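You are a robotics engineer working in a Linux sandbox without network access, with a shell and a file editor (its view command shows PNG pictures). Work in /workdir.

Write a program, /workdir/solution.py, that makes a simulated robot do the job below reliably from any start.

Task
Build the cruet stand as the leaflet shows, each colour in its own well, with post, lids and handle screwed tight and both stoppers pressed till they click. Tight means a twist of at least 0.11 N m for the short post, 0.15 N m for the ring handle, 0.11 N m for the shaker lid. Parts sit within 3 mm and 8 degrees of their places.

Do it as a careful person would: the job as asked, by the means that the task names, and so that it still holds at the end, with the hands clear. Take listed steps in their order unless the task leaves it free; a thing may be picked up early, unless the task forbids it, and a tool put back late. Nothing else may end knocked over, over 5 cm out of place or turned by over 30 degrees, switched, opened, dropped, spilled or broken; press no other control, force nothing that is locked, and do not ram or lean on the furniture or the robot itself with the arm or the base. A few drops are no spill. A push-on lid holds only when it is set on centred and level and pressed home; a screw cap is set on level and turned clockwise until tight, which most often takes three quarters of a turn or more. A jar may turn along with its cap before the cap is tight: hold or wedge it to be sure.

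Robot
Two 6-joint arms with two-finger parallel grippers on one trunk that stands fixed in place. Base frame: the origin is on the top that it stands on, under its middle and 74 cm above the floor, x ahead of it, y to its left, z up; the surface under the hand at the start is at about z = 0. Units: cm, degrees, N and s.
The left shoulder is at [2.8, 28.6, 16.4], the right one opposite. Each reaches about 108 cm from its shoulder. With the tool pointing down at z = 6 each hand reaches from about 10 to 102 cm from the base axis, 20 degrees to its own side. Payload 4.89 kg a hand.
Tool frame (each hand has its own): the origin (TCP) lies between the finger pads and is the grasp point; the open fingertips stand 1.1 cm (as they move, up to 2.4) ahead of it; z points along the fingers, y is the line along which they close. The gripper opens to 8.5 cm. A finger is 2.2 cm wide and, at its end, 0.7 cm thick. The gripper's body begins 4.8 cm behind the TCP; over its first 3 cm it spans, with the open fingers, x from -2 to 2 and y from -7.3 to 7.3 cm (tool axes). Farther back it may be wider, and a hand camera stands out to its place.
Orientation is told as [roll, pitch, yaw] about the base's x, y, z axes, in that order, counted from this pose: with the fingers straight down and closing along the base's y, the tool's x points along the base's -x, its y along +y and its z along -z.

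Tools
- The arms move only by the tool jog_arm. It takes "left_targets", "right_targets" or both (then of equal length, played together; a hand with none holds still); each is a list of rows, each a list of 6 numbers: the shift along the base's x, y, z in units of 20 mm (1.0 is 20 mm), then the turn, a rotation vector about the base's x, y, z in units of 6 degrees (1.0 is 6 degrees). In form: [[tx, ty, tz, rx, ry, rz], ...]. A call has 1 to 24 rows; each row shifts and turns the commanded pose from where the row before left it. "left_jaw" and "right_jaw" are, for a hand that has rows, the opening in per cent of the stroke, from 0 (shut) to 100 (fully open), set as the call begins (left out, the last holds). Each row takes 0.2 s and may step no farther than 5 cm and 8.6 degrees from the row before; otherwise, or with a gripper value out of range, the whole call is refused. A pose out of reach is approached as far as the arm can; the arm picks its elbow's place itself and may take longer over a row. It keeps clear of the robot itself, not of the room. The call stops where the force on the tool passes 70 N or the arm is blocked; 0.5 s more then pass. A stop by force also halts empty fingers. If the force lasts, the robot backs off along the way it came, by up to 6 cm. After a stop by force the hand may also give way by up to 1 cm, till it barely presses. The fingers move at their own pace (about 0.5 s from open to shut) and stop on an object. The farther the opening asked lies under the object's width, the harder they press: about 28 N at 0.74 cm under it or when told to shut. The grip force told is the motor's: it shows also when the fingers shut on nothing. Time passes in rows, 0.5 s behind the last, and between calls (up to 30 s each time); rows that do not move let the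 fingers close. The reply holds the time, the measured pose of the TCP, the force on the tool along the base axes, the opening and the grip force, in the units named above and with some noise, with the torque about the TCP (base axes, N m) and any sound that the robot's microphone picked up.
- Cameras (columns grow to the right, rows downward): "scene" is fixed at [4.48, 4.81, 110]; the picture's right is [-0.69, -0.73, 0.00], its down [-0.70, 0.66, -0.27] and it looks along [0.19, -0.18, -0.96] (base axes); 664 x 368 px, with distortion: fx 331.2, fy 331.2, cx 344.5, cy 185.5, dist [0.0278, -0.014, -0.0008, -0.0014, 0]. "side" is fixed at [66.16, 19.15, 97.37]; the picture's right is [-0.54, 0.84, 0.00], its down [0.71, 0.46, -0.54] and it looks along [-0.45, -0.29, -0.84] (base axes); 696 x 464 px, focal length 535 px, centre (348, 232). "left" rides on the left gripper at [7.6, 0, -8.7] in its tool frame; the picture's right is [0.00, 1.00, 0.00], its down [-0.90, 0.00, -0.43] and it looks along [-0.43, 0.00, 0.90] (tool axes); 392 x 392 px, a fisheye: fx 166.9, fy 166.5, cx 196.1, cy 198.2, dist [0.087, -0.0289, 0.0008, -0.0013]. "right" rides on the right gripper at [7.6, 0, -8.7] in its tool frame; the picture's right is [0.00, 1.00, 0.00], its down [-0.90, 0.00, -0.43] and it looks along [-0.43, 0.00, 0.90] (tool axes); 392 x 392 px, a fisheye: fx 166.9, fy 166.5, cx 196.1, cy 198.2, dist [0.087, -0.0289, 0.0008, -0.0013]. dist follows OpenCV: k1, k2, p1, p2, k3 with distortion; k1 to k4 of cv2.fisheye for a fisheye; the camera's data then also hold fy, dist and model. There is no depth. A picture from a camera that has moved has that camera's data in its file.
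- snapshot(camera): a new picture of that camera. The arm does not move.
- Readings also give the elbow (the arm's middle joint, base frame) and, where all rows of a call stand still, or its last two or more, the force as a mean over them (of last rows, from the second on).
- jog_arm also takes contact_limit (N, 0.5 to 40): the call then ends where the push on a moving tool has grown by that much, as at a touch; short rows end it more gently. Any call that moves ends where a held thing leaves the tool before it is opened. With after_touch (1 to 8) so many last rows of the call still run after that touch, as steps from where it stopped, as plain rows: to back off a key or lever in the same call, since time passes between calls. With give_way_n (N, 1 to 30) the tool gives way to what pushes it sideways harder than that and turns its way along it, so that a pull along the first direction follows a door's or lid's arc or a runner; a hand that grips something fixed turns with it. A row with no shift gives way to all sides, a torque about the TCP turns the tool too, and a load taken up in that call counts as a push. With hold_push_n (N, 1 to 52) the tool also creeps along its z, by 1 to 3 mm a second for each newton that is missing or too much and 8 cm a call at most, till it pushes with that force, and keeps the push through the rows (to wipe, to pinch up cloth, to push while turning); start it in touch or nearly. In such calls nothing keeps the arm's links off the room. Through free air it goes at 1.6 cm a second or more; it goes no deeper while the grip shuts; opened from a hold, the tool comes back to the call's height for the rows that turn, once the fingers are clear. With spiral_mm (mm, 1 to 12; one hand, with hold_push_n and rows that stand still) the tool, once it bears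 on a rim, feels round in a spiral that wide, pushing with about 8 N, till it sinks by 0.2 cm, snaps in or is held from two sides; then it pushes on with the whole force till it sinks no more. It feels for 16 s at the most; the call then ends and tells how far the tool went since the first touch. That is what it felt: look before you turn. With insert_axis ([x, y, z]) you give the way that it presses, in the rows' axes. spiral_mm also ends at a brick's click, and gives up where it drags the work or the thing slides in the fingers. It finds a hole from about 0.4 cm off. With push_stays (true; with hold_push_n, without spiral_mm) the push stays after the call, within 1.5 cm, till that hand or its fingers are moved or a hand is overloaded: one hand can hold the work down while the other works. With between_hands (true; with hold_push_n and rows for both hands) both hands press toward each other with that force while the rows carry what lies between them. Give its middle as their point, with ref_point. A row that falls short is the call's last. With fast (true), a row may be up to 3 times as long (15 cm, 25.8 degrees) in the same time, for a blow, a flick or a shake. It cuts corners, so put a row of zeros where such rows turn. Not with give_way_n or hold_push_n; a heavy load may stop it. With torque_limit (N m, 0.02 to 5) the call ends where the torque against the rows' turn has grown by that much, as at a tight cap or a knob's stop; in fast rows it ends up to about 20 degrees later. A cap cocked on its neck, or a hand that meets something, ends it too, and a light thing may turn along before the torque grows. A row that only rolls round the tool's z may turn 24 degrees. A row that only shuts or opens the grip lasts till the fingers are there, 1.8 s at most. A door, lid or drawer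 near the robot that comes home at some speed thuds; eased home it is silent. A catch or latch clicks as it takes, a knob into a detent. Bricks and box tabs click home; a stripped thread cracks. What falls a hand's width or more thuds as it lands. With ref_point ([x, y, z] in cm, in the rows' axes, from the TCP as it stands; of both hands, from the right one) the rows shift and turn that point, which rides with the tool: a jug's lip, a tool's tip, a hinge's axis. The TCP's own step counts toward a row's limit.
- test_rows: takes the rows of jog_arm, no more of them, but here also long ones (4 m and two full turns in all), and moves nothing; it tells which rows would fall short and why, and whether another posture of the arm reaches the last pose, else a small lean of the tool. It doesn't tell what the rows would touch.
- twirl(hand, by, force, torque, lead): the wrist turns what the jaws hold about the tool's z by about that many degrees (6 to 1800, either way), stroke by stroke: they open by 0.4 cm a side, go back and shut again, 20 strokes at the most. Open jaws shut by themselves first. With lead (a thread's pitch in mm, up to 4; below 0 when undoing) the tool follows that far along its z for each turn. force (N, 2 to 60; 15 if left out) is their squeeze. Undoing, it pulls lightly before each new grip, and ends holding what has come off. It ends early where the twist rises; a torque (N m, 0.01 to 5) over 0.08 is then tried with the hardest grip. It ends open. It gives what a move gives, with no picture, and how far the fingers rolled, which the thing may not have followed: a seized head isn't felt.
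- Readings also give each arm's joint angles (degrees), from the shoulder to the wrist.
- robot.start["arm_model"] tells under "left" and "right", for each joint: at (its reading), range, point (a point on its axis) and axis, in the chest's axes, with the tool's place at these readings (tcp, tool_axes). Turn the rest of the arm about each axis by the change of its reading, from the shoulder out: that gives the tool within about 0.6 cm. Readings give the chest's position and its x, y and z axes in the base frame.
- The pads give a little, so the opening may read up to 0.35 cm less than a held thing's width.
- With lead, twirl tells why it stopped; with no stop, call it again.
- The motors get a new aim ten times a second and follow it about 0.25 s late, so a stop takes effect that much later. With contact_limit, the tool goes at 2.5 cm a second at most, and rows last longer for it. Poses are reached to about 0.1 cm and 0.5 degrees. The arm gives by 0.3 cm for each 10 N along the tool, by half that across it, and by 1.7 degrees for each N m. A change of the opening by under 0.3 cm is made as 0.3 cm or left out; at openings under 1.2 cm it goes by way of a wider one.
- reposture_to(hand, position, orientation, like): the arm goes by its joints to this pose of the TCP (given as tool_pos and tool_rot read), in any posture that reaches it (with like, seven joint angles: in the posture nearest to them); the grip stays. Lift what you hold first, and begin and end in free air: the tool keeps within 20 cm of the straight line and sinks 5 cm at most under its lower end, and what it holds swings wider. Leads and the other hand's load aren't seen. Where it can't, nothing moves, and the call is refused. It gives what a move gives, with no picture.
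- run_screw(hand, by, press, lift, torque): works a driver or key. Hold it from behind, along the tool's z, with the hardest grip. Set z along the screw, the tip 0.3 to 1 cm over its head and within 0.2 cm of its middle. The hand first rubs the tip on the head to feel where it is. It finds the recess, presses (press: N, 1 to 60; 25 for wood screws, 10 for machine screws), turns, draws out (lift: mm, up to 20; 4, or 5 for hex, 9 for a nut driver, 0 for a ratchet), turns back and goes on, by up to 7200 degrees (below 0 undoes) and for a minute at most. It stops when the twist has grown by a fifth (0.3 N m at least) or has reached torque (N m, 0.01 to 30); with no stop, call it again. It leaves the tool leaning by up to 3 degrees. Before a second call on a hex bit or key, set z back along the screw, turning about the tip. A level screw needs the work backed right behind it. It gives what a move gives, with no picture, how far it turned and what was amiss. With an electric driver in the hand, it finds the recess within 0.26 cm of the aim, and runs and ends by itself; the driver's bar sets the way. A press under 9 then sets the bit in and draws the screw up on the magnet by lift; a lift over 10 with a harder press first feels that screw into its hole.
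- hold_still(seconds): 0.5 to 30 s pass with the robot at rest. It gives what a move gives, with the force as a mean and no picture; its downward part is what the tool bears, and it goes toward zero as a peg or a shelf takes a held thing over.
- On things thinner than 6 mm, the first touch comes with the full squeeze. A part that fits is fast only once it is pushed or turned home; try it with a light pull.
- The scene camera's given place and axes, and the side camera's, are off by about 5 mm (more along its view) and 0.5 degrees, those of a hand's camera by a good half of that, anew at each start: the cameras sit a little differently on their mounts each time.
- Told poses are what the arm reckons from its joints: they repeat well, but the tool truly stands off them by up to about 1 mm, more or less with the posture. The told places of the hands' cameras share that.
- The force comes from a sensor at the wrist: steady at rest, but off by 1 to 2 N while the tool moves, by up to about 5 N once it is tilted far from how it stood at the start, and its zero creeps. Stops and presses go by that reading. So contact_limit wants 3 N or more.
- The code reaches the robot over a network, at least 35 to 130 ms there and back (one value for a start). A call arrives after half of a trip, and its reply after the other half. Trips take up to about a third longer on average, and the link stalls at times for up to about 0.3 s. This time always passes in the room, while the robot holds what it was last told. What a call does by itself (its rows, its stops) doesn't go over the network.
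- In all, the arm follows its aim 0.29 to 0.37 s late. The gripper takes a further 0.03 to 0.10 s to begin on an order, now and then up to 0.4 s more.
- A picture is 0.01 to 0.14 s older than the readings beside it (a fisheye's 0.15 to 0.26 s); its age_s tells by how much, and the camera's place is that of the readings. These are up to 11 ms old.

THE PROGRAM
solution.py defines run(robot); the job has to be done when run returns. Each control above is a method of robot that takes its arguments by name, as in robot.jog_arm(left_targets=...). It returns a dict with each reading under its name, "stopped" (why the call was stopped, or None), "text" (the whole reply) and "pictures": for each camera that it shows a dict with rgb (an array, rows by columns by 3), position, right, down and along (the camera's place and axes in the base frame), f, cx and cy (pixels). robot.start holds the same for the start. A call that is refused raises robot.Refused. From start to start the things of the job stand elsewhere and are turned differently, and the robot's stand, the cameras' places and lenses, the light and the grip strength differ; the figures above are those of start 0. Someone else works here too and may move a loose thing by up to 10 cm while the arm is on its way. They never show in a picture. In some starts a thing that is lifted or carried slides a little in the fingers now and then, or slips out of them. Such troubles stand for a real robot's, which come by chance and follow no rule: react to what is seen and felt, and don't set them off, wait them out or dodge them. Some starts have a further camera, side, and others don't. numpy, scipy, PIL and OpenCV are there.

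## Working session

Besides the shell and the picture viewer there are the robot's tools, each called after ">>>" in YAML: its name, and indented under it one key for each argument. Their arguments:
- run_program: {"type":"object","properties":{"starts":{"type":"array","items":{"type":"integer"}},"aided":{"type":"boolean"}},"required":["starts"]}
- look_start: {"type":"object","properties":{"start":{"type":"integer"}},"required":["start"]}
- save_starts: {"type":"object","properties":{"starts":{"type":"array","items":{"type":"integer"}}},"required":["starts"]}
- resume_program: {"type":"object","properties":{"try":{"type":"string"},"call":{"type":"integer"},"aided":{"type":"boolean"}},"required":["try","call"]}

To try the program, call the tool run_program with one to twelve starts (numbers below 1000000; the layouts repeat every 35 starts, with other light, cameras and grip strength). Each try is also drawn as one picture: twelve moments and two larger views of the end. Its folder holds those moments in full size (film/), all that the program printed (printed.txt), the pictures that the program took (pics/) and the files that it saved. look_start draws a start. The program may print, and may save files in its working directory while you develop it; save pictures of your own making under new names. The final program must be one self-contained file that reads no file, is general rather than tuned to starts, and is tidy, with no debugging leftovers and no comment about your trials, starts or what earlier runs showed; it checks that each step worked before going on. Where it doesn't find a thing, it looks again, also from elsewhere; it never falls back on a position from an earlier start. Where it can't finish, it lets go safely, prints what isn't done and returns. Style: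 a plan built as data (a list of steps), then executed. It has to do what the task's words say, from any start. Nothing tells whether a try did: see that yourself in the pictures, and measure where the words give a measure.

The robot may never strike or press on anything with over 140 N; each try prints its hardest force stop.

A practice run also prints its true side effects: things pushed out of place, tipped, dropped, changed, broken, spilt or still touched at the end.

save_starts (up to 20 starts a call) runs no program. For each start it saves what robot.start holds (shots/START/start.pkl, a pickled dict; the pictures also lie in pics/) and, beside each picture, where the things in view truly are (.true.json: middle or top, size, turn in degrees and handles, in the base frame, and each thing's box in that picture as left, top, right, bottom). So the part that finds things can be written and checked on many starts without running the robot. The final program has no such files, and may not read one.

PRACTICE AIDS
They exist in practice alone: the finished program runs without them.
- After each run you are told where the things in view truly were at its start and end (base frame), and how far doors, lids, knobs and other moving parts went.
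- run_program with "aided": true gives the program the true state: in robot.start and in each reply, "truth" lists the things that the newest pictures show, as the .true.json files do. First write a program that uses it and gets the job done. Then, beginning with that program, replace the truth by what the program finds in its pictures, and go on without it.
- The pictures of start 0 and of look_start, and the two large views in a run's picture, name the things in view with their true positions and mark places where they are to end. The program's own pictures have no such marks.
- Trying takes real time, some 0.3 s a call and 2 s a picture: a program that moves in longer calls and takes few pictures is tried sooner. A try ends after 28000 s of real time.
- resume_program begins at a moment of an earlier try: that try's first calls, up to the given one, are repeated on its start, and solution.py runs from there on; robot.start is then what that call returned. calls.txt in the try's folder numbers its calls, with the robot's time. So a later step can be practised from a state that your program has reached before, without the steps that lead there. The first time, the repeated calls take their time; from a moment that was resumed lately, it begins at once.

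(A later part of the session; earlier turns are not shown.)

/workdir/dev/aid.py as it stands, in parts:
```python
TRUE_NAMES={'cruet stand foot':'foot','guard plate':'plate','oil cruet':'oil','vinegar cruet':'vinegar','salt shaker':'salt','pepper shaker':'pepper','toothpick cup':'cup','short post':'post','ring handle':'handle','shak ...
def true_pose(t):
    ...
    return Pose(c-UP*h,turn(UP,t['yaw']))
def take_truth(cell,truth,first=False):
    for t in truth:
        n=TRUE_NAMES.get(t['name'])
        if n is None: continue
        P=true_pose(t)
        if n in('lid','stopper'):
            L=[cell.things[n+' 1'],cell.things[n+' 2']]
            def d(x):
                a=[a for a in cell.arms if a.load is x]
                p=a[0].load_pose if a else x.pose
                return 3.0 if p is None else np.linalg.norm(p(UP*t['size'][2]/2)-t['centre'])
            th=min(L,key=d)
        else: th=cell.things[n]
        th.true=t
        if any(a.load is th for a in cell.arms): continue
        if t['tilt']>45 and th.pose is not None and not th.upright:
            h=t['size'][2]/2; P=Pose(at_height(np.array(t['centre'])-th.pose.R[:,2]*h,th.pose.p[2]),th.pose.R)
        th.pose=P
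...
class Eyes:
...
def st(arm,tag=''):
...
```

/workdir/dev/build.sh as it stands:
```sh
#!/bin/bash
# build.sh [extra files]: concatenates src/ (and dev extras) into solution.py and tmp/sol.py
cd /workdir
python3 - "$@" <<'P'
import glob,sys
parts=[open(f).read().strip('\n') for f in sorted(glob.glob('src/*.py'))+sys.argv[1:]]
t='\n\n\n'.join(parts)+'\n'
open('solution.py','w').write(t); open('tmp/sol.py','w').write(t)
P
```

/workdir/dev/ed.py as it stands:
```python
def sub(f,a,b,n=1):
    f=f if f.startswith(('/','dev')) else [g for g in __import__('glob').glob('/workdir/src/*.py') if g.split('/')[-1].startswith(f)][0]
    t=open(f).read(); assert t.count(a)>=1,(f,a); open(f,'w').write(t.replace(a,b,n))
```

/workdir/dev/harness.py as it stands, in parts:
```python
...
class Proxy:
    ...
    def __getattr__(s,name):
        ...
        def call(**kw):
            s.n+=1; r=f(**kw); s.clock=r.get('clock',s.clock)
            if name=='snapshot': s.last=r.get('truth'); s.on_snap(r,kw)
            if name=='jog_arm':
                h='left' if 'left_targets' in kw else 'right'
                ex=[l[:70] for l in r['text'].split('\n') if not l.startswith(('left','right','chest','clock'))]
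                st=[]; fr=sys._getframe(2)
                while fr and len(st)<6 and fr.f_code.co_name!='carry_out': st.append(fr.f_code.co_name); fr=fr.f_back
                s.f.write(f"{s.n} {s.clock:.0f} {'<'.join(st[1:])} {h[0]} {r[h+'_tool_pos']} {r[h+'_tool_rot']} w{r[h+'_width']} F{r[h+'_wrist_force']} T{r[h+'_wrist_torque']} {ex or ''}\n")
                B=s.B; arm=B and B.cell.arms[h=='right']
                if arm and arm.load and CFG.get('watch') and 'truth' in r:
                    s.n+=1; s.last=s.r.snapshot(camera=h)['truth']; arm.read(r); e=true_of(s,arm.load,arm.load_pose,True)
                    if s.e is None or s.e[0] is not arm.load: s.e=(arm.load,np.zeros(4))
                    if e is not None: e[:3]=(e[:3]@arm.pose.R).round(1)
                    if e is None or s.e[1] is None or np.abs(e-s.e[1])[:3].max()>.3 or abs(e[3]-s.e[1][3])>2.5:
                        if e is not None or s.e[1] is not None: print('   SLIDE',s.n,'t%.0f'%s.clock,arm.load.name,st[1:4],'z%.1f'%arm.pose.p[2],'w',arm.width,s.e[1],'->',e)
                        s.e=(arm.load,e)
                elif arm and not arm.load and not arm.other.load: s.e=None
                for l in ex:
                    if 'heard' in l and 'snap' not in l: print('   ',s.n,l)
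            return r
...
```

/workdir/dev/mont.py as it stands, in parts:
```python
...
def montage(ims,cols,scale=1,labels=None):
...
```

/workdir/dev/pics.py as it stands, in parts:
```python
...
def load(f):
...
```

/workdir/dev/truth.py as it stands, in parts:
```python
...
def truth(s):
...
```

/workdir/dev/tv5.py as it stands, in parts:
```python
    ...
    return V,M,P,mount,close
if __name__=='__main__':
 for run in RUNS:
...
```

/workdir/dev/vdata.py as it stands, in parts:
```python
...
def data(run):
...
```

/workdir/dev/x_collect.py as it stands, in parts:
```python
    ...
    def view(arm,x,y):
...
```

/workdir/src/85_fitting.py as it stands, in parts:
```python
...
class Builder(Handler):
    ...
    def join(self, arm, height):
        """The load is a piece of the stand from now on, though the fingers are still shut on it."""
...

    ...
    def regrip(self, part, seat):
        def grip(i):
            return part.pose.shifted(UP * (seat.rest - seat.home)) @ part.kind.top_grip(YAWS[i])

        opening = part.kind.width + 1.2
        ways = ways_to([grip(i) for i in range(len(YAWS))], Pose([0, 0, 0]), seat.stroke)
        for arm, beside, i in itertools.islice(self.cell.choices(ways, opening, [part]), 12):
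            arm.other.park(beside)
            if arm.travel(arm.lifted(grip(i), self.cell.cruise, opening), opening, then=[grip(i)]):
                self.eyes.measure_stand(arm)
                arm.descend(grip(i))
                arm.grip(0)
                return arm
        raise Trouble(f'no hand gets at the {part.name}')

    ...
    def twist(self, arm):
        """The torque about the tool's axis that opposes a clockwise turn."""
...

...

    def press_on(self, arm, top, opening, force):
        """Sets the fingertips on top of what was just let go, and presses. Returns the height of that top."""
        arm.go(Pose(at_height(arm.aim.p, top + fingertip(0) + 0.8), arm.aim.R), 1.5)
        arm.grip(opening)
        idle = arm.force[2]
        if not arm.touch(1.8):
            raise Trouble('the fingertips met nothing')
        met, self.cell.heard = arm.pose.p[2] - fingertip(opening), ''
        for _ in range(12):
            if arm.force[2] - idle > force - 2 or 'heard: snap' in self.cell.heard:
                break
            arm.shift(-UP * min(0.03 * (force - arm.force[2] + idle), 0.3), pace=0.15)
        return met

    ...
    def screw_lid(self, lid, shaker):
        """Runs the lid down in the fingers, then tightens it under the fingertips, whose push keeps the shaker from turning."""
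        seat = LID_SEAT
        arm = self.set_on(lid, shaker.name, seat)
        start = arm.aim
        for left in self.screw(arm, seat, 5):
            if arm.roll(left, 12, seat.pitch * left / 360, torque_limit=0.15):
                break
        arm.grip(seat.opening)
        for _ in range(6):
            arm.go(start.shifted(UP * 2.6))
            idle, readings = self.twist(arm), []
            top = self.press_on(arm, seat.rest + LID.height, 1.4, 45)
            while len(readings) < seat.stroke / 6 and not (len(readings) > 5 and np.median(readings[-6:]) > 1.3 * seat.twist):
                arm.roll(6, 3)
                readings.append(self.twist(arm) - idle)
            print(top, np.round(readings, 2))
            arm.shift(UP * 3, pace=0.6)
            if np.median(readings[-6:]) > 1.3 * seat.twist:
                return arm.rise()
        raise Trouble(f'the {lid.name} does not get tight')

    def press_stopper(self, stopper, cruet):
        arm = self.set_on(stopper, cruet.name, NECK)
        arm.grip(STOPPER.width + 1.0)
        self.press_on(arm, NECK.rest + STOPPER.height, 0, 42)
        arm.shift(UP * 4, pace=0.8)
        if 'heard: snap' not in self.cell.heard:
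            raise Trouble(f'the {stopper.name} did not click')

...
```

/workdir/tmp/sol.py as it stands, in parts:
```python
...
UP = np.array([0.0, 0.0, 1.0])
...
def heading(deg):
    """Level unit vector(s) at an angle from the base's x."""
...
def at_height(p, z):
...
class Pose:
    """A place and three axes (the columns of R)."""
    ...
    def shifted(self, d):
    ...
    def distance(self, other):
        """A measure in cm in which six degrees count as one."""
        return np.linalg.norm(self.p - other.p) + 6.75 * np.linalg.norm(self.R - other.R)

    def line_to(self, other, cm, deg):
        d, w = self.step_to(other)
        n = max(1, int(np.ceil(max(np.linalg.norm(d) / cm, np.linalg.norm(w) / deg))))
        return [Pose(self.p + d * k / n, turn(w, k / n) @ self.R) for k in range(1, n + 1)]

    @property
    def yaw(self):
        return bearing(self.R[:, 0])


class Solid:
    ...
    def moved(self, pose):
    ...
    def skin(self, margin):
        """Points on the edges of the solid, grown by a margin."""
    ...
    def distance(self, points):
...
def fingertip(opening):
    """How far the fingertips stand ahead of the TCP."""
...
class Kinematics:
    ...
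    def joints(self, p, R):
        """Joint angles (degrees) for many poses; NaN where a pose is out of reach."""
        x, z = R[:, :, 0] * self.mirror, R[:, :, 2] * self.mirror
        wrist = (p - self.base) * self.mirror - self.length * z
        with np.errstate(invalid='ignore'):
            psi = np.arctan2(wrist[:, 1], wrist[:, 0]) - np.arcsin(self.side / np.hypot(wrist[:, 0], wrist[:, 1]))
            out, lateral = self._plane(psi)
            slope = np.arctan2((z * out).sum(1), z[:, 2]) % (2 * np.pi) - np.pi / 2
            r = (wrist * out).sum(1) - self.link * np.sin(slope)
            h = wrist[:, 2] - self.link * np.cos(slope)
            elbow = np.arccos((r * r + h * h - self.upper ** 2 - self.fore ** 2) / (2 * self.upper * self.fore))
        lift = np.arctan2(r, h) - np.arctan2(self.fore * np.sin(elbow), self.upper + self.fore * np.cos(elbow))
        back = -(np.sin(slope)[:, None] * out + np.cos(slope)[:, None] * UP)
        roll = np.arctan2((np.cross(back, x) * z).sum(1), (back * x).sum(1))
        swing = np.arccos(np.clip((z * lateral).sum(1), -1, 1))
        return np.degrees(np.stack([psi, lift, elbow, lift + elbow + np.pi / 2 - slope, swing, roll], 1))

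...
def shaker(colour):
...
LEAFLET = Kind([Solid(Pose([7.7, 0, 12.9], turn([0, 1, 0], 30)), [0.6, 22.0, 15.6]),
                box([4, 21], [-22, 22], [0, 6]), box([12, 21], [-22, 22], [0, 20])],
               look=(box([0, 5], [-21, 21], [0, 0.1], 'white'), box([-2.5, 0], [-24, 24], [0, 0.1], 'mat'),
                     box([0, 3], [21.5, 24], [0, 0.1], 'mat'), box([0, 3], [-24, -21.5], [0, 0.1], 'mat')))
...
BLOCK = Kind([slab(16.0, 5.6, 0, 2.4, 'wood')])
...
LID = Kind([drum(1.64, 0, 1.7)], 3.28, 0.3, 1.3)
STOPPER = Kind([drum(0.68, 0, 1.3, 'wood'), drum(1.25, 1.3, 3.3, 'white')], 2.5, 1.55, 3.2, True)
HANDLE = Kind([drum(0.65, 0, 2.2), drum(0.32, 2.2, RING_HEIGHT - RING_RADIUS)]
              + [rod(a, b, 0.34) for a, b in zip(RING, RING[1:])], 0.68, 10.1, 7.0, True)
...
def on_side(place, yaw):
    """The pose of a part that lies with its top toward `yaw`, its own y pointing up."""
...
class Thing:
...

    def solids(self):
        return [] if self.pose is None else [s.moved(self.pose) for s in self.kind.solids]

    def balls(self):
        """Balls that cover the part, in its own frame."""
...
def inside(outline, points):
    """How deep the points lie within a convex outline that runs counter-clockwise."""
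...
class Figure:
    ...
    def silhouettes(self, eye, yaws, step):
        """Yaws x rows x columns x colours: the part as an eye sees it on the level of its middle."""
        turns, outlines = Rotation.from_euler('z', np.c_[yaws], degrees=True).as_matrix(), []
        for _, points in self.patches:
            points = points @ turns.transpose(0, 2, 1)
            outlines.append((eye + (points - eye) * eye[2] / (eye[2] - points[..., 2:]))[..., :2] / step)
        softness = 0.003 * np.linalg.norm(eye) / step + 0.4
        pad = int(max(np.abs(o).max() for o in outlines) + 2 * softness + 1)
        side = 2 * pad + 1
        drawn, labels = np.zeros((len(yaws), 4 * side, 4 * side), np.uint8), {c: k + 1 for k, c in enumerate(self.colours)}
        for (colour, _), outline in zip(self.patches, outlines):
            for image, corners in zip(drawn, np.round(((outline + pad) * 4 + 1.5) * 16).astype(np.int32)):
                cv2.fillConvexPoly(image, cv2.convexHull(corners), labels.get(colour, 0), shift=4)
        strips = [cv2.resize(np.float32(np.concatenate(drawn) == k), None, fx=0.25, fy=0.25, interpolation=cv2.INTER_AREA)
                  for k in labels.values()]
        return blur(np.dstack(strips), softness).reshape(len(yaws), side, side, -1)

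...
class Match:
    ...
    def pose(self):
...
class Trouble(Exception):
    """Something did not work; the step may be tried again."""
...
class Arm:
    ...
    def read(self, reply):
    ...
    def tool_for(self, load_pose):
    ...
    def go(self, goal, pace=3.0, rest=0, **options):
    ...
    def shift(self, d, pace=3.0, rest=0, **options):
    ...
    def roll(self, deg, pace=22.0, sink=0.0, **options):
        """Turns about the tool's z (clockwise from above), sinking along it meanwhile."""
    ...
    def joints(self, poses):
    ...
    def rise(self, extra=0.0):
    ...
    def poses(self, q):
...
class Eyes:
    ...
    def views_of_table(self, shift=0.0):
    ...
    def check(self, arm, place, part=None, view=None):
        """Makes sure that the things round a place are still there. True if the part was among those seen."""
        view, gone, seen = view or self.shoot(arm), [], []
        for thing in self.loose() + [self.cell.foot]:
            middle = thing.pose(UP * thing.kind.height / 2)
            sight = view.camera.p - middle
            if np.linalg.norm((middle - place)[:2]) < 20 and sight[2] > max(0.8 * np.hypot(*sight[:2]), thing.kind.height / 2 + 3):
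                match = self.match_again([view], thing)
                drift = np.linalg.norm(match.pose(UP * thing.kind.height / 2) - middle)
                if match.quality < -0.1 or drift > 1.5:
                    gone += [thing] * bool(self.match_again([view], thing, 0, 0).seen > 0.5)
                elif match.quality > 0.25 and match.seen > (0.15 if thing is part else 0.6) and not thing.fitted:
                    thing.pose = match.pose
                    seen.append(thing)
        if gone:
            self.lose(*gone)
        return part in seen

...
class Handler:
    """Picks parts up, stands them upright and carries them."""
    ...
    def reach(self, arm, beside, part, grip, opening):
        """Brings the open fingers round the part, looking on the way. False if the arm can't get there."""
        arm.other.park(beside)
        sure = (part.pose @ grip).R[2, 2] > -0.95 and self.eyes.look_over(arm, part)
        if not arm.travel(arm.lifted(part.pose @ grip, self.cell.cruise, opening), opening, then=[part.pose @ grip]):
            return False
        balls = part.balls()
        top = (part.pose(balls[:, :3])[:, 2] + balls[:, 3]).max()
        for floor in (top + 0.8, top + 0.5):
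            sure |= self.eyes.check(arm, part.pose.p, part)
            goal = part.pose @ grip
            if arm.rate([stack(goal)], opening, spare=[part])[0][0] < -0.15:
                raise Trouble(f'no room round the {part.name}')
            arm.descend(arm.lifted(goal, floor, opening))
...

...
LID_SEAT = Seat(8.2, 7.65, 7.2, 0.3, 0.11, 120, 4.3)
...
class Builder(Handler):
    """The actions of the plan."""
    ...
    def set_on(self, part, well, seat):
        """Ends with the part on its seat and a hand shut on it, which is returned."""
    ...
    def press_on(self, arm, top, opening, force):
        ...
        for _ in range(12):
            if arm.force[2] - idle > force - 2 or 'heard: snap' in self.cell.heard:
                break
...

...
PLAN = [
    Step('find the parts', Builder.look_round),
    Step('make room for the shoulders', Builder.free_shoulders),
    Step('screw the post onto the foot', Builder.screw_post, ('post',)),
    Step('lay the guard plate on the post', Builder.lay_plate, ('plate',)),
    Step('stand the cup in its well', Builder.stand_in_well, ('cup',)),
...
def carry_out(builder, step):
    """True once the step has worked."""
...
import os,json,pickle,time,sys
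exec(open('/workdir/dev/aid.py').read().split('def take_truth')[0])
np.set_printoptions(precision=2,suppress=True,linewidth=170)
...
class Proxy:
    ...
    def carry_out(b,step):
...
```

>>> resume_program:
  try: "032_start0"
  call: 565
  aided: true

```text
start 0: the program ran to its end; ended at 1055 s after 284 calls; force stops 0; side effects: none; picture: runs/038_start0/film.png
truly, at the start (base frame, cm): cruet stand foot middle [32.1, -7.8, 1.6], turned -88.0 degrees; guard plate middle [33.3, -38.1, 0.9], turned 91.0 degrees; oil cruet middle [26.3, -52.3, 5.9], turned -41.0 degrees; vinegar cruet middle [18.0, 11.3, 5.9], turned -11.0 degrees; salt shaker middle [43.6, -21.8, 3.5], turned 21.0 degrees; pepper shaker middle [49.0, 5.9, 3.5], turned -46.0 degrees; toothpick cup middle [11.5, -24.4, 3.1], turned -57.0 degrees; short post middle [19.1, -9.9, 0.9], turned -156.0 degrees; ring handle middle [34.3, 7.9, 0.6], turned 60.0 degrees; shaker lid middle [42.2, -6.1, 0.9], turned 79.0 degrees; shaker lid middle [42.7, 1.4, 0.9], turned -152.0 degrees; cruet stopper middle [47.8, -6.2, 1.3], turned -176.0 degrees; cruet stopper middle [18.7, 2.6, 1.3], turned 33.0 degrees; leaflet middle [64.4, -3.1, 13.3], turned -87.0 degrees; parts block middle [43.0, 18.5, 1.2], turned -90.0 degrees
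truly, at the end (base frame, cm): cruet stand foot middle [32.3, -7.4, 1.6], turned -89.0 degrees; guard plate middle [32.3, -7.4, 5.5], turned -88.0 degrees; oil cruet middle [29.9, 22.1, 5.9], turned -41.0 degrees; vinegar cruet middle [18.0, 11.3, 5.9], turned -11.0 degrees; salt shaker middle [28.6, -4.2, 4.7], turned -22.0 degrees; pepper shaker middle [28.8, -10.8, 4.7], turned -1.0 degrees; toothpick cup middle [36.3, -7.3, 4.3], turned -86.0 degrees; short post middle [32.3, -7.4, 4.7], turned 89.0 degrees; ring handle middle [34.3, 7.9, 0.6], turned 60.0 degrees; shaker lid middle [28.8, -10.8, 8.1], turned 34.0 degrees; shaker lid middle [42.7, 1.4, 0.9], turned -152.0 degrees; cruet stopper middle [47.8, -6.2, 1.3], turned -176.0 degrees; cruet stopper middle [18.7, 2.6, 1.3], turned 33.0 degrees; parts block middle [43.0, 18.5, 1.2], turned -90.0 degrees; leaflet middle [64.4, -3.1, 13.3], turned -87.0 degrees
set rel 145 shaker -90 z 8.5 foot ([32.0, -7.8], -88.0)
stroke rel 262 shaker -93 z 8.4 foot ([32.0, -7.8], -88.0) [ 0.1 -0.4  2.6] 0.05
stroke rel 22 shaker -93 z 8.3 foot ([32.0, -7.8], -88.0) [-0.6  0.3  5.1] 0.04
stroke rel 141 shaker -94 z 8.2 foot ([32.0, -7.8], -88.0) [ 0.4 -1.   3. ] 0.04
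stroke rel 259 shaker -96 z 8.1 foot ([32.0, -7.8], -88.0) [-1.5 -0.2  3.1] 0.03
stroke rel 314 shaker -161 z 8.1 foot ([32.0, -7.8], -88.0) [-1.5 -0.7  5.9] 0.1
wedge 12 0 0 rel 315 shaker 88 z 8.1 foot ([32.0, -7.8], -88.0) 0.02 F[-1.2 -0.8  8.8] 0.04 F[-0.9 -2.   5.5] 0.06 F[-0.7 -1.   5.1]
wedge 12 4 2 rel 319 shaker -20 z 8.1 foot ([32.0, -7.8], -88.0) 0.09 F[-0.7 -1.6  8. ] 0.11 F[ 0.  -3.1  8. ] 0.07 F[-0.8 -2.4  5.8]
wedge 12 7 5 rel 324 shaker -127 z 8.1 foot ([32.1, -7.7], -88.0) 0.12 F[-1.1 -1.6  9.2] 0.06 F[ 0.3 -2.6  6.4] 0.08 F[-1.1 -5.2  6.6]
wedge 20 7 6 rel 325 shaker 122 z 8.1 foot ([32.1, -7.7], -88.0) 0.10 F[-1.7 -1.5  9. ] 0.07 F[-1.2 -3.   9. ] 0.11 F[-1.5 -5.5  6.8]
press 0 55 -90 rel 240 shaker 127 z 8.1 foot ([32.2, -7.6], -88.0) -0.06 w0.0 F[-3.6 -4.3 54.7] -0.04 w0.0 F[-5.7 -4.9 57.6] -0.05 w0.0 F[-4.4 -3.5 57.7]
press 0 25 120 rel 326 shaker 119 z 8.1 foot ([32.2, -7.6], -88.0) 0.03 w0.0 F[-2.1  1.6 22.9] 0.12 w0.0 F[-0.3  1.9 23.2] 0.07 w0.0 F[ 2.2  1.  21.9]
press 0 35 120 rel 325 shaker 98 z 8.1 foot ([32.2, -7.6], -88.0) 0.15 w0.0 F[-0.2 -1.9 36.1] 0.12 w0.0 F[ 0.  -0.7 35.1] 0.14 w0.0 F[ 1.4 -1.2 35. ]
press 0 45 120 rel 325 shaker 76 z 8.1 foot ([32.2, -7.6], -88.0) 0.17 w0.0 F[-0.3 -3.8 40.9] 0.21 w0.0 F[ 1.5 -4.  40.8] 0.18 w0.0 F[ 2.3 -5.4 41.1]
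press 0 55 120 rel 325 shaker 49 z 8.1 foot ([32.2, -7.5], -88.0) 0.19 w0.0 F[-0.6 -4.1 53.8] 0.17 w0.0 F[ 1.8 -6.6 53.9] 0.19 w0.0 F[ 2.7 -8.2 53.8]
press 1.4 45 120 rel 326 shaker 26 z 8.1 foot ([32.2, -7.5], -88.0) 0.18 w1.1 F[-5.4 -1.8 44.6] 0.05 w1.3 F[-0.3 -2.1 46.3] -0.03 w1.4 F[-0.6 -4.7 48.8]
press 0 55 -90 rel 238 shaker 28 z 8.1 foot ([32.3, -7.5], -88.0) -0.07 w0.0 F[-4.1 -7.8 56. ] -0.05 w0.0 F[ 0.9 -5.7 53.6] -0.05 w0.0 F[ 4.4 -3.5 52.7]
press 1.4 30 120 rel 326 shaker 21 z 8.1 foot ([32.3, -7.5], -88.0) 0.07 w1.0 F[-3.9  2.1 28.5] 0.09 w1.1 F[-2.3  4.8 28.1] 0.04 w1.4 F[ 0.3 -2.  32. ]
press 1.4 38 120 rel 325 shaker -1 z 8.1 foot ([32.3, -7.4], -89.0) -0.02 w1.2 F[-3.1  1.1 35.6] 0.11 w1.1 F[-1.  -0.7 35.9] 0.03 w1.1 F[ 0.9 -2.4 40.2]
The cruet stand is built.
calls 7:565 end 830 robot 1054 s real 244 s
```

```bash
cd /workdir
python3 - <<'P'
import sys; sys.path.insert(0,'dev')
from ed import sub
sub('85','''    def press_on(self, arm, top, opening, force):
        """Sets the fingertips on top''','''    def press_on(self, arm, top, force):
        """Sets the shut fingertips on top''')
sub('85','''        arm.grip(opening)
        idle = arm.force[2]''','''        arm.grip(0)
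        idle = arm.force[2]''')
sub('85','fingertip(opening), \'\'','fingertip(0), \'\'')
sub('85','NECK.rest + STOPPER.height, 0, 42)','NECK.rest + STOPPER.height, 42)')
t=open('src/85_fitting.py').read()
a=t.index('        for _ in range(6):\n            arm.go(start.shifted(UP * 2.6))'); b=t.index('        raise Trouble(f\'the {lid.name} does not get tight\')')
t=t[:a]+'''        for force in (48, 52, 56, 56):
            arm.go(start.shifted(UP * 2.6))
            idle, readings = self.twist(arm), []
            top = self.press_on(arm, seat.rest + LID.height, force)
            for _ in range(6):
                arm.roll(15, 5)
                readings.append(self.twist(arm) - idle)
            print(top, np.round(readings, 2))
            arm.shift(UP * 3, pace=0.6)
            if np.median(readings[-4:]) > 1.25 * seat.twist and top < seat.home + LID.height + 0.2:
                return arm.rise()
'''+t[b:]
open('src/85_fitting.py','w').write(t)
sub('40','eye[2] / (eye[2] - points[..., 2:]))','eye[2] / np.maximum(eye[2] - points[..., 2:], eye[2] / 3))')
sub('70','''            middle = thing.pose(UP * thing.kind.height / 2)
            sight = view.camera.p - middle
            if np.linalg.norm((middle - place)[:2]) < 20 and sight[2] > max(0.8 * np.hypot(*sight[:2]), thing.kind.height / 2 + 3):
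''','''            middle = thing.pose(UP * thing.kind.height / 2)
            sight, top = view.camera.p - middle, max(t.top for t in (self.cell.stand if thing.fitted else [thing]))
            if np.linalg.norm((middle - place)[:2]) < 20 and sight[2] > 0.8 * np.hypot(*sight[:2]) and view.camera.p[2] > 1.3 * top + 2:
''')
sub('30','''    def solids(self):''','''    @property
    def top(self):
        return max(s.skin(0)[:, 2].max() for s in self.solids())

    def solids(self):''')
sub('80','''        balls = part.balls()
        top = (part.pose(balls[:, :3])[:, 2] + balls[:, 3]).max()
        for floor in (top + 0.8, top + 0.5):
            sure |= self.eyes.check(arm, part.pose.p, part)''','''        for floor in (part.top + 1.2, part.top + 0.9):
            sure |= self.eyes.check(arm, part.pose.p, part)''')
sub('dev/harness.py',"ex=[l[:70] for l in r['text'].split('\\n') if not l.startswith(('left','right','chest','clock'))]","ex=['TOUCH' if 'changed by as' in l else l[-110:] for l in r['text'].split('\\n') if not l.startswith(('left','right','chest','clock','stops so far'))]")
sub('dev/harness.py',"'<'.join(st[1:])","'<'.join([x for x in st[1:] if x not in('go','shift','g')][:3])")
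sub('dev/harness.py',"len(st)<6","len(st)<8")
sub('dev/harness.py',"st[1:4]","[x for x in st[1:] if x not in('go','shift','g')][:2]")
P
dev/build.sh dev/harness.py; echo '{"watch":1,"resume":["036_start0",12]}' > tmp/cfg.json
```

```text
(no output)
```

>>> resume_program:
  try: "036_start0"
  call: 1589
  aided: true

```text
start 0: the program ran to its end; ended at 2402 s after 591 calls; force stops 0; side effects: none; picture: runs/039_start0/film.png
truly, at the start (base frame, cm): cruet stand foot middle [32.1, -7.8, 1.6], turned -88.0 degrees; guard plate middle [33.3, -38.1, 0.9], turned 91.0 degrees; oil cruet middle [26.3, -52.3, 5.9], turned -41.0 degrees; vinegar cruet middle [18.0, 11.3, 5.9], turned -11.0 degrees; salt shaker middle [43.6, -21.8, 3.5], turned 21.0 degrees; pepper shaker middle [49.0, 5.9, 3.5], turned -46.0 degrees; toothpick cup middle [11.5, -24.4, 3.1], turned -57.0 degrees; short post middle [19.1, -9.9, 0.9], turned -156.0 degrees; ring handle middle [34.3, 7.9, 0.6], turned 60.0 degrees; shaker lid middle [42.2, -6.1, 0.9], turned 79.0 degrees; shaker lid middle [42.7, 1.4, 0.9], turned -152.0 degrees; cruet stopper middle [47.8, -6.2, 1.3], turned -176.0 degrees; cruet stopper middle [18.7, 2.6, 1.3], turned 33.0 degrees; leaflet middle [64.4, -3.1, 13.3], turned -87.0 degrees; parts block middle [43.0, 18.5, 1.2], turned -90.0 degrees
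truly, at the end (base frame, cm): cruet stand foot middle [32.0, -7.4, 1.6], turned -89.0 degrees; guard plate middle [32.0, -7.4, 5.5], turned -90.0 degrees; oil cruet middle [34.1, -2.0, 7.1], turned 4.0 degrees; vinegar cruet middle [34.2, -12.7, 7.1], turned -27.0 degrees; salt shaker middle [28.3, -4.2, 4.7], turned -157.0 degrees; pepper shaker middle [28.4, -10.6, 4.7], turned 139.0 degrees; toothpick cup middle [36.1, -7.4, 4.3], turned -88.0 degrees; short post middle [32.0, -7.4, 4.7], turned 89.0 degrees; ring handle middle [34.3, 7.9, 0.6], turned 60.0 degrees; shaker lid middle [28.4, -10.6, 8.1], turned 168.0 degrees; shaker lid middle [28.3, -4.2, 8.1], turned -62.0 degrees; cruet stopper middle [27.5, -30.7, 1.3], turned 164.0 degrees; cruet stopper middle [45.9, -6.0, 1.2], turned -47.0 degrees; leaflet middle [64.4, -3.1, 13.3], turned -87.0 degrees; parts block middle [43.0, 18.5, 1.2], turned -90.0 degrees
press a stopper into the oil cruet: the right hand met something on its way down
press a stopper into the oil cruet: could not get hold of the stopper 2
press a stopper into the oil cruet: could not get hold of the stopper 2
press a stopper into the oil cruet: could not get hold of the stopper 2
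press a stopper into the oil cruet: could not get hold of the stopper 2
press a stopper into the oil cruet: could not get hold of the stopper 2
Not done: press a stopper into the oil cruet; screw the ring handle onto the post; take the hands away
calls 12:1589 end 2180 robot 2401 s real 430 s
```

```bash
cd /workdir && sed -n 1,75p runs/039_start0/trace.txt | grep -v "rest<\|snap " | cut -c1-170
```

```text
# STEP 12 press a stopper into the oil cruet
1591 1654 follow<travel<look_from r [20.22, 5.58, 20.39] [0.0, 25.2, 60.1] w0.0 F[1.1, 1.2, 0.7] T[-0.12, 0.07, -0.03] 
# check True stopper 2 err[ 0.02  0.06 -0.05] tilt90 dyaw-89
1595 1658 follow<travel<reach r [18.7, 2.61, 18.91] [0.2, 25.3, 33.8] w3.8 F[0.9, 1.6, 0.4] T[-0.21, 0.06, 0.03] 
# check True stopper 2 err[ 0.02  0.14 -0.05] tilt90 dyaw-89
1598 1665 descend<reach<move_aside r [18.75, 2.65, 6.15] [0.2, 25.3, 33.9] w3.8 F[0.6, 1.9, 0.9] T[-0.23, -0.01, 0.05] 
#   match handle q0.00 s0.00 [-0.29 -0.22]
#   match handle q0.00 s0.00 [-0.41 -0.18]
# check True stopper 2 err[ 0.02  0.06 -0.05] tilt90 dyaw-89
1601 1667 descend<reach<move_aside r [18.57, 2.64, 5.85] [0.2, 25.3, 33.9] w3.8 F[1.0, 1.4, 0.7] T[-0.17, 0.03, 0.02] 
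1602 1669 descend<reach<move_aside r [18.64, 2.62, 2.49] [-0.1, 24.7, 33.2] w3.8 F[1.0, 2.1, 2.4] T[-0.23, 0.01, 0.07] ['TOUCH']
1603 1670 grip<recover l [34.97, 45.89, 50.41] [0.0, -0.2, 35.2] w8.53 F[-0.3, -0.3, -0.7] T[0.03, -0.05, -0.01] 
1604 1671 rise<recover l [34.97, 45.89, 50.41] [0.0, -0.2, 35.2] w8.53 F[-0.4, -0.4, -0.7] T[0.04, -0.06, -0.01] 
1605 1672 grip<recover r [18.67, 2.62, 2.49] [-0.2, 24.7, 33.2] w4.6 F[1.4, 1.7, 0.4] T[-0.24, 0.12, 0.01] 
1606 1674 rise<recover r [18.69, 2.63, 21.9] [-0.1, 24.5, 33.2] w4.6 F[1.1, 1.4, 0.3] T[-0.2, 0.1, 0.0] 
1608 1678 follow<travel<reach r [18.36, 2.4, 18.91] [0.1, 0.0, 33.7] w3.8 F[-0.6, 0.1, 0.4] T[-0.03, -0.09, 0.01] 
# check True stopper 2 err[ 0.17  0.14 -0.05] tilt90 dyaw-89
1611 1685 descend<reach<move_aside r [18.58, 2.44, 6.14] [0.1, 0.0, 33.7] w3.8 F[-0.3, 0.9, -0.5] T[-0.14, -0.07, 0.02] 
# check True stopper 2 err[ 0.09  0.06 -0.05] tilt90 dyaw-89
1614 1687 descend<reach<move_aside r [18.41, 2.42, 5.67] [-0.4, -0.1, 33.2] w3.8 F[0.0, 0.4, -0.2] T[-0.08, -0.03, 0.02] 
1615 1689 descend<reach<move_aside r [18.38, 2.4, 2.57] [0.1, 0.0, 33.7] w3.8 F[-0.3, 0.5, -0.2] T[-0.1, -0.08, 0.02] 
1616 1690 grip<close_on<move_aside r [18.38, 2.4, 2.57] [0.1, 0.0, 33.7] w2.48 F[-0.2, 0.5, -0.4] T[-0.12, -0.08, 0.02] 
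1617 1692 rise<carry<put_down r [18.36, 2.36, 19.21] [0.1, 0.1, 33.7] w2.48 F[-0.7, 0.5, -0.9] T[-0.11, -0.1, 0.01] 
1620 1695 follow<travel<carry r [45.73, -6.36, 19.18] [-0.1, -0.2, 45.0] w2.48 F[-0.2, 0.0, -0.3] T[-0.03, -0.06, 0.02] 
# inhand stopper 2 err[0.04 0.07 0.  ] tilt90 dyaw17
1625 1703 descend<put_down<move_aside r [45.7, -6.34, 4.56] [-0.1, -0.3, 45.0] w2.48 F[0.2, -0.1, -0.2] T[0.0, 0.01, 0.02] 
1627 1706 touch<put_down<move_aside r [45.72, -6.32, 2.57] [-0.1, -0.2, 45.0] w2.48 F[0.0, 0.4, 0.7] T[-0.05, -0.02, 0.02] ['TOUCH']
1629 1707 grip<let_go<put_down r [45.72, -6.32, 2.56] [-0.1, -0.2, 45.0] w3.84 F[-0.1, 0.4, 0.1] T[-0.05, -0.04, 0.03] 
1630 1708 put_down<move_aside<fetch r [45.68, -6.34, 5.06] [-0.1, -0.3, 45.0] w3.84 F[-0.1, 0.5, -0.5] T[-0.09, -0.03, 0.0] 
1631 1710 rise<put_down<move_aside r [45.65, -6.32, 18.77] [-0.1, -0.3, 45.0] w3.84 F[-0.1, 0.6, -0.6] T[-0.1, -0.03, 0.01] 
#   match stopper 2 q0.91 s1.00 [ 0.52 -0.45]
# check True stopper 2 err[0.02 0.15 0.05] tilt90 dyaw0
1635 1714 follow<travel<reach r [46.18, -6.77, 18.8] [0.4, 0.3, 45.0] w3.84 F[0.7, 0.3, -0.2] T[-0.04, 0.07, 0.03] 
# check True stopper 2 err[0.1  0.15 0.05] tilt90 dyaw0
1638 1722 descend<reach<move_aside r [46.21, -6.75, 6.07] [0.4, 0.3, 45.0] w3.84 F[-0.2, 0.3, 0.2] T[-0.05, -0.06, 0.0] 
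# check True stopper 2 err[0.01 0.09 0.05] tilt90 dyaw3
1641 1724 descend<reach<move_aside r [46.2, -6.89, 6.1] [-0.3, -0.2, 48.4] w3.84 F[-0.1, 0.9, -0.2] T[-0.15, -0.03, 0.02] 
1642 1724 descend<reach<move_aside r [46.22, -6.88, 5.64] [-0.3, -0.2, 48.4] w3.84 F[-0.4, 0.3, 0.2] T[-0.06, -0.1, 0.02] 
1643 1726 descend<reach<move_aside r [46.24, -6.83, 2.54] [0.2, -0.1, 47.9] w3.84 F[0.0, 0.9, -0.2] T[-0.15, -0.02, 0.04] 
1644 1728 grip<close_on<move_aside r [46.24, -6.83, 2.54] [0.2, -0.1, 47.9] w2.48 F[0.0, 1.0, -0.1] T[-0.17, -0.03, 0.04] 
1645 1729 rise<carry<put_down r [46.19, -6.83, 19.24] [0.2, -0.1, 47.9] w2.48 F[-0.6, 0.8, -0.8] T[-0.12, -0.13, 0.01] 
1648 1731 follow<travel<carry r [45.68, -6.34, 19.17] [0.1, -0.1, 45.2] w2.48 F[0.2, 0.9, 0.2] T[-0.13, -0.01, 0.02] 
# inhand stopper 2 err[ 0.1   0.08 -0.03] tilt90 dyaw2
1653 1739 descend<put_down<move_aside r [45.68, -6.32, 4.55] [0.1, -0.1, 45.2] w2.48 F[0.0, 0.5, -0.5] T[-0.08, -0.04, 0.02] 
1655 1742 touch<put_down<move_aside r [45.69, -6.31, 2.55] [0.1, -0.1, 45.2] w2.48 F[-0.3, 0.5, 0.3] T[-0.06, -0.1, 0.02] ['TOUCH']
1657 1743 grip<let_go<put_down r [45.69, -6.31, 2.54] [0.1, -0.1, 45.2] w3.84 F[-0.3, 0.4, -0.1] T[-0.05, -0.1, 0.02] 
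1658 1744 put_down<move_aside<fetch r [45.69, -6.3, 5.05] [0.1, -0.1, 45.2] w3.84 F[-0.3, 0.4, -0.3] T[-0.09, -0.08, 0.0] 
1659 1746 rise<put_down<move_aside r [45.64, -6.33, 18.82] [0.0, 0.1, 45.3] w3.84 F[-0.4, 0.1, -0.7] T[-0.01, -0.08, 0.04] 
# check True stopper 2 err[0.04 0.16 0.05] tilt90 dyaw-1
1663 1750 follow<travel<reach r [45.6, -6.24, 18.81] [0.0, 0.2, 42.0] w3.84 F[-0.5, 0.2, -0.4] T[-0.05, -0.09, 0.01] 
# check True stopper 2 err[0.11 0.16 0.05] tilt90 dyaw-1
```

```bash
cd /workdir && sed -n 28,60p dev/aid.py; cat dev/truth.py; python3 - <<'P'
import pickle,numpy as np
D=pickle.load(open('runs/032_start0/state1.pkl','rb')); print(np.round(D['outline']),D['wall'])
import glob
for f in sorted(glob.glob('runs/0*/data.pkl')): print(f)
P
cat dev/plot_layouts.py | head -30
```

```text
def layout_truth(seen):
    import sys; sys.path.insert(0,'/workdir/dev')
    from truth import truth
    def match(k): 
        C=[tuple(t['centre']) for t in truth(k)]
        return sum(tuple(t['centre']) in C for t in seen)
    k=max(range(35),key=match); return k,truth(k)
class Eyes:
    def __init__(s,cell): s.cell=cell
    def look(s,cams=('side','scene')):
        for c in cams: take_truth(s.cell,s.cell.robot.snapshot(camera=c)['truth'])
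    def survey(s):
        take_truth(s.cell,layout_truth(s.cell.robot.start['truth'])[1])
        s.look(('side','scene','left','right')); s.cell.wall=s.cell.things['leaflet'].pose.p[0]+22
    def check(s,arm,part): s.look([arm.side])
    def check_spot(s,arm,place): pass
def tl(part):
    t=part.true; return f"{part.name} {t['centre']} yaw {t['yaw']} tilt {t['tilt']} z {t['foot_top_z']}"
def st(arm,tag=''):
    print(tag,arm.side,arm.pose.p.round(2),'F',arm.force,'T',arm.torque,'w',arm.width,'q6',arm.q[5])
def extra(r): return [l[:150] for l in r['text'].split('\n') if not l.startswith(('left','right','chest','clock'))]
import json,glob
def truth(s):
    T={}
    for f in sorted(glob.glob(f'/workdir/shots/{s}/pics/*.true.json')):
        for t in json.load(open(f))['things']:
            T[(t['name'],tuple(t['centre']))]=t
    return [T[k] for k in sorted(T)]
[[ 74.  54.]
 [ -8.  55.]
 [-10.  53.]
 [-11.  25.]
 [-11. -64.]
 [ -9. -66.]
 [ 75. -66.]
 [ 77. -64.]
 [ 77.  40.]
 [ 76.  52.]] 77.0
runs/028_start41/data.pkl
runs/029_start57/data.pkl
runs/030_start36/data.pkl
runs/030_start37/data.pkl
runs/030_start39/data.pkl
runs/030_start43/data.pkl
runs/030_start45/data.pkl
runs/030_start66/data.pkl
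import sys; sys.path.insert(0,'/workdir/dev')
from truth import truth
import numpy as np, cv2
from mont import montage
ims=[]
S=3.2
col={'oil':(0,200,255),'vin':(0,0,220),'sal':(255,255,255),'pep':(0,0,0),'too':(255,0,0)}
for s in range(35):
    im=np.full((int(85*S),int(125*S),3),(110,150,110),np.uint8)
    P=lambda x,y:(int((62.5-y)*S),int((80-x)*S))
    for b in ((6,42),(6,-42)): cv2.circle(im,P(*b),int(7.5*S),(60,60,60),-1)
    for t in truth(s):
        x,y,z=t['centre']; a=np.radians(t['yaw']); c=col.get(t['name'][:3],(200,200,200))
        u=np.array([np.cos(a),np.sin(a)]); v=np.array([-u[1],u[0]])
        if t['tilt']>45:
            L,W=t['size'][2],t['size'][0]
            if 'stopper' in t['name']: c=(100,180,255)
            pts=[np.array([x,y])+i*W/2*u+j*L/2*v for i,j in((1,1),(1,-1),(-1,-1),(-1,1))]
            cv2.polylines(im,[np.array([P(*p) for p in pts])],True,c,1)
        elif t['size'][0]>10:
            pts=[np.array([x,y])+i*t['size'][0]/2*u+j*t['size'][1]/2*v for i,j in((1,1),(1,-1),(-1,-1),(-1,1))]
            cv2.polylines(im,[np.array([P(*p) for p in pts])],True,(0,100,200) if 'foot' in t['name'] else c,2)
        else: cv2.circle(im,P(x,y),int(t['size'][0]/2*S),c,-1)
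    ims.append(im)
cv2.imwrite('/workdir/tmp/m.png',montage(ims,5,1,list(range(35))))
```

```bash
cd /workdir && cat > dev/mock.py <<'E'
"""Offline dry run of the planner: mock.py first last [seed] [-v]"""
import sys,pickle,time,os
os.environ['OPENBLAS_NUM_THREADS']='1'
sys.path[:0]=['/workdir/dev']
import glob
exec('\n'.join(open(f).read() for f in sorted(glob.glob('/workdir/src/*.py'))))
exec(open('/workdir/dev/aid.py').read().split('def take_truth')[0])
from truth import truth
np.set_printoptions(precision=1,suppress=True,linewidth=170)
V='-v' in sys.argv
LOG=[]
class R:
    Refused=KeyError
    def __init__(s,k): s.start=pickle.load(open(f'/workdir/shots/{k}/start.pkl','rb'))
def jog(s,poses,opening=None,**o):
    if opening is not None: s.width=opening
    if poses:
        s.aim=s.pose=poses[-1]; s.q=s.joints([s.pose])[0]
        assert np.isfinite(s.q).all(),'out of reach'
    if s.load: s.width=s.load.kind.width
    return False
Arm.jog=jog; Arm.accepted=lambda *a:True
def touch(s,depth,*a,**k):
    if s.load: s.shift(-UP*max(0,depth-1))
    return True
Arm.touch=touch
def close_on(s,arm,part,hold):
    arm.load,arm.hold,part.pose=part,hold,None; arm.width=part.kind.width
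Handler.close_on=close_on
_grip=Arm.grip
def grip(s,o):
    _grip(s,o)
    if o==0 and s.other.load and s.other.load.kind is HANDLE: s.width=HANDLE.width
Arm.grip=grip
_pd=Handler.put_down
def put_down(s,arm,places):
    p=arm.load; _pd(s,arm,places); LOG.append(f"{p.name}>{arm.side[0]}{'U' if p.upright else 'L'}{p.pose.p[:2].round().astype(int)}".replace(' ',''))
Handler.put_down=put_down
class FakeView: pass
Eyes.shoot=lambda s,arm,**k:FakeView()
Eyes.check=lambda *a,**k:True
Eyes.measure_stand=Eyes.measure_plate=lambda *a,**k:None
def feel_in(s,arm,aim,seat,*a): arm.go(arm.tool_for(Pose(at_height(aim.p,seat.rest),aim.R)))
Builder.feel_in=feel_in
def screw(s,*a): return iter(())
Builder.screw=screw; Builder.screw_tight=lambda *a:1
def press_on(s,arm,top,*a): s.cell.heard='heard: snap'; s.n=0; return top-.45
Builder.press_on=press_on
def twist(s,arm): s.n=getattr(s,'n',0)+1; return 0.2*(getattr(s,'t',0) and 1)
def lid(s,lid,shaker): arm=s.set_on(lid,shaker.name,LID_SEAT); arm.grip(4.3); arm.rise()
for st in PLAN:
    if st.action is Builder.screw_lid: st.action=lid
def setup(cell,k,seed):
    T=truth(k); cnt={}
    for t in T:
        n=TRUE_NAMES.get(t['name'])
        if n in('lid','stopper'): cnt[n]=cnt.get(n,0)+1; n=f'{n} {cnt[n]}'
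        if n in cell.things: cell.things[n].pose=true_pose(t)
    ys=[t.pose.p[1] for t in cell.things.values() if t.pose]; w=cell.things['leaflet'].pose.p[0]+21
    y0,y1=min(min(ys)-10,-50),max(max(ys)+10,50)
    cell.outline=np.array([[-10,y0],[w,y0],[w,y1],[-10,y1]],float); cell.wall=w
    rng=np.random.default_rng(seed*100+k)
    for t in cell.things.values():
        if not seed or t.pose is None or t.kind in(LEAFLET,BLOCK) or rng.random()>.3: continue
        for _ in range(20):
            P=t.pose.shifted(heading(rng.uniform(0,360))*rng.uniform(3,10))
            if t.kind.rolls and rng.random()<.4: P=on_side(at_height(P.p,t.kind.axis_height),rng.uniform(0,360))
            pts=np.concatenate([s.moved(P).skin(0) for s in t.kind.solids])
            if min(s.distance(pts).min() for s in cell.solids([t])+cell.pedestals)>1 and min(s.moved(P).distance(np.array([o.pose.p for o in cell.solids([t])])).min() for s in t.kind.solids)>1 and inside(cell.outline,pts).min()>1: t.pose=P; break
def one(k,seed):
    LOG.clear(); B=Builder(R(k)); t0=time.time()
    def survey():
        c=B.cell
        for arm in c.arms: arm.shift(UP*max(1.0,34-arm.pose.p[2]))
        setup(c,k,seed); n=len(B.eyes.views_of_table())
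        if n<8: LOG.append(f'views{n}')
        miss=[t.name for t in c.missing]
        if miss: LOG.append(f'missing{miss}')
    B.eyes.survey=survey; B.eyes.search=lambda:None
    res='ok'
    import io,contextlib
    out=io.StringIO()
    for i,step in enumerate(PLAN):
        if any(B.things[n].pose is None for n in step.parts): continue
        with contextlib.redirect_stdout(out): good=carry_out(B,step)
        if not good: res=f'FAIL {i}'; break
    msgs=list(dict.fromkeys(l.split(': ',1)[-1] for l in out.getvalue().splitlines()))
    extra=[x for x in LOG if not (x.startswith(('post','stopper')) and 'U[' in x and sum(y.split('>')[0]==x.split('>')[0] for y in LOG)==1)]
    if res!='ok' or msgs or V or len(extra)>2: print(k,seed,res,'%ds'%(time.time()-t0),' '.join(extra[:9]),msgs or '',flush=True)
    return B,res
if __name__=='__main__':
    a=[x for x in sys.argv[1:] if x!='-v']
    ks=range(int(a[0]),int(a[1])+1); seed=int(a[2]) if len(a)>2 else 0
    import multiprocessing as mp
    def f(k):
        try: return one(k,seed)[1]
        except Exception as e:
            import traceback; print(k,'CRASH',traceback.format_exc()[-400:]); return 'crash'
    with mp.Pool(2) as p: r=p.map(f,ks,1)
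    print('ok',r.count('ok'),'of',len(r))
E
time python3 dev/mock.py 0 1 -v
```

```text
1 0 FAIL 2 4s  ['no grip fits the post']
0 0 FAIL 11 26s oil>rU[3022] cup>rU[18-16] lid1>rU[18-16] stopper1>rL[19-15] stopper1>rL[19-15] stopper1>rL[19-15] stopper1>rL[19-15] stopper1>rL[19-15] stopper1>rL[19-15] ['could not get hold of the stopper 1']
ok 0 of 2
real	0m28.068s
user	0m29.872s
sys	0m2.411s
```

```bash
cd /workdir && python3 - <<'P'
import sys; sys.path.insert(0,'dev'); sys.argv=['x']
from mock import *
B=Builder(R(0)); setup(B.cell,0,0)
D=pickle.load(open('runs/032_start0/state1.pkl','rb'))
for n,t in B.things.items():
    p,Rr=D['things'][n]['pose']; print(n,t.pose.p,p,t.pose.R[:,2],Rr[:,2])
B=Builder(R(1)); setup(B.cell,1,0)
for n,t in B.things.items(): print(n,t.pose and (t.pose.p,t.pose.R[:,2]))
P
```

```text
leaflet [54.8 -3.6  0. ] [54.4 -3.9  0. ] [0. 0. 1.] [0. 0. 1.]
foot [32.1 -7.8  0. ] [32.  -7.8  0. ] [0. 0. 1.] [0. 0. 1.]
block [43.  18.5  0. ] [43.  18.5  0. ] [0. 0. 1.] [0. 0. 1.]
plate [ 33.3 -38.1   0. ] [ 33.3 -38.    0. ] [0. 0. 1.] [0. 0. 1.]
vinegar [18.  11.3  0. ] [18.  11.2  0. ] [0. 0. 1.] [0. 0. 1.]
oil [ 26.3 -52.3   0. ] [ 26.2 -52.2   0. ] [0. 0. 1.] [0. 0. 1.]
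cup [ 11.5 -24.4   0. ] [ 11.5 -24.4   0. ] [0. 0. 1.] [0. 0. 1.]
pepper [49.   5.9  0. ] [48.9  5.8  0. ] [0. 0. 1.] [0. 0. 1.]
salt [ 43.6 -21.8   0. ] [ 43.5 -21.7   0. ] [0. 0. 1.] [0. 0. 1.]
handle [28.  11.5  0.5] [28.  11.3  0.5] [ 0.9 -0.5  0. ] [ 0.9 -0.5  0. ]
lid 1 [42.2 -6.1  0.1] [42.1 -6.1  0. ] [0. 0. 1.] [0. 0. 1.]
lid 2 [42.7  1.4  0.1] [42.6  1.3  0. ] [0. 0. 1.] [0. 0. 1.]
stopper 1 [20.1  3.5  1.2] [46.  -6.3  1.2] [-0.8 -0.5  0. ] [1.  0.1 0. ]
stopper 2 [46.2 -6.3  1.2] [20.1  3.5  1.2] [1.  0.1 0. ] [-0.8 -0.6  0. ]
post [21.6 -8.8  0.9] [21.4 -8.7  0.9] [-0.9 -0.4  0. ] [-0.9 -0.4  0. ]
leaflet (array([59.3, -0.5,  0. ]), array([0., 0., 1.]))
foot (array([38.4,  2.7,  0. ]), array([0., 0., 1.]))
block (array([48. , 23.5,  0. ]), array([0., 0., 1.]))
plate (array([ 49.1, -25.8,   0. ]), array([0., 0., 1.]))
vinegar (array([39.4, 37.3,  0. ]), array([0., 0., 1.]))
oil (array([ 16.6, -15.7,   2.5]), array([ 0.5, -0.9,  0. ]))
cup (array([ 36.5, -19.3,   0. ]), array([0., 0., 1.]))
pepper (array([28.2, 23. ,  0. ]), array([0., 0., 1.]))
salt (array([ 46. , -39.7,   0. ]), array([0., 0., 1.]))
handle (array([13.1, 23.9,  0.5]), array([ 0.1, -1. ,  0. ]))
lid 1 (array([ 19.5, -40.3,   0.1]), array([0., 0., 1.]))
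lid 2 (array([47.1, 35.7,  0.1]), array([0., 0., 1.]))
stopper 1 (array([20.4, 31. ,  1.2]), array([0.7, 0.7, 0. ]))
stopper 2 (array([23.4,  2. ,  1.2]), array([1., 0., 0.]))
post (array([ 20.9, -19.5,   0.9]), array([-0.2,  1. ,  0. ]))
```

```bash
cd /workdir && python3 - <<'P'
import sys; sys.path.insert(0,'dev')
from truth import truth
import cv2,json,numpy as np,glob
ims=[]
for k in (1,6,10,22):
    for t in truth(k):
        if t['tilt']>45 and ('cruet'==t['name'][-5:] or 'shaker'==t['name'][-6:] or 'cup' in t['name']):
            print(k,{a:b for a,b in t.items() if a!='box'})
            f=f'shots/{k}/pics/000_scene'
            for u in json.load(open(f+'.true.json'))['things']:
                if u['name']==t['name']:
                    b=[v for a,v in u.items() if 'box' in a][0]; im=cv2.imread(f+'.png'); x,y=int(b[0]+b[2])//2,int(b[1]+b[3])//2
                    ims.append(cv2.getRectSubPix(im,(100,100),(x,y)))
from mont import montage
cv2.imwrite('tmp/m.png',montage(ims,5,2.5))
P
```

```text
1 {'name': 'oil cruet', 'centre': [19.4, -20.9, 2.5], 'size': [5.0, 5.0, 11.8], 'yaw': -62.0, 'tilt': 90, 'foot_top_z': [-1.0, 5.9]}
6 {'name': 'oil cruet', 'centre': [-5.0, -19.5, 2.5], 'size': [5.0, 5.0, 11.8], 'yaw': 43.0, 'tilt': 90, 'foot_top_z': [-0.5, 5.4]}
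10 {'name': 'oil cruet', 'centre': [22.3, -30.8, 2.5], 'size': [5.0, 5.0, 11.8], 'yaw': -97.0, 'tilt': 90, 'foot_top_z': [-0.5, 5.4]}
22 {'name': 'oil cruet', 'centre': [38.3, -19.2, 2.5], 'size': [5.0, 5.0, 11.8], 'yaw': 96.0, 'tilt': 90, 'foot_top_z': [-0.5, 5.4]}
22 {'name': 'salt shaker', 'centre': [40.2, -10.3, 1.7], 'size': [3.4, 3.4, 7.0], 'yaw': -47.0, 'tilt': 90, 'foot_top_z': [-0.7, 4.0]}
```

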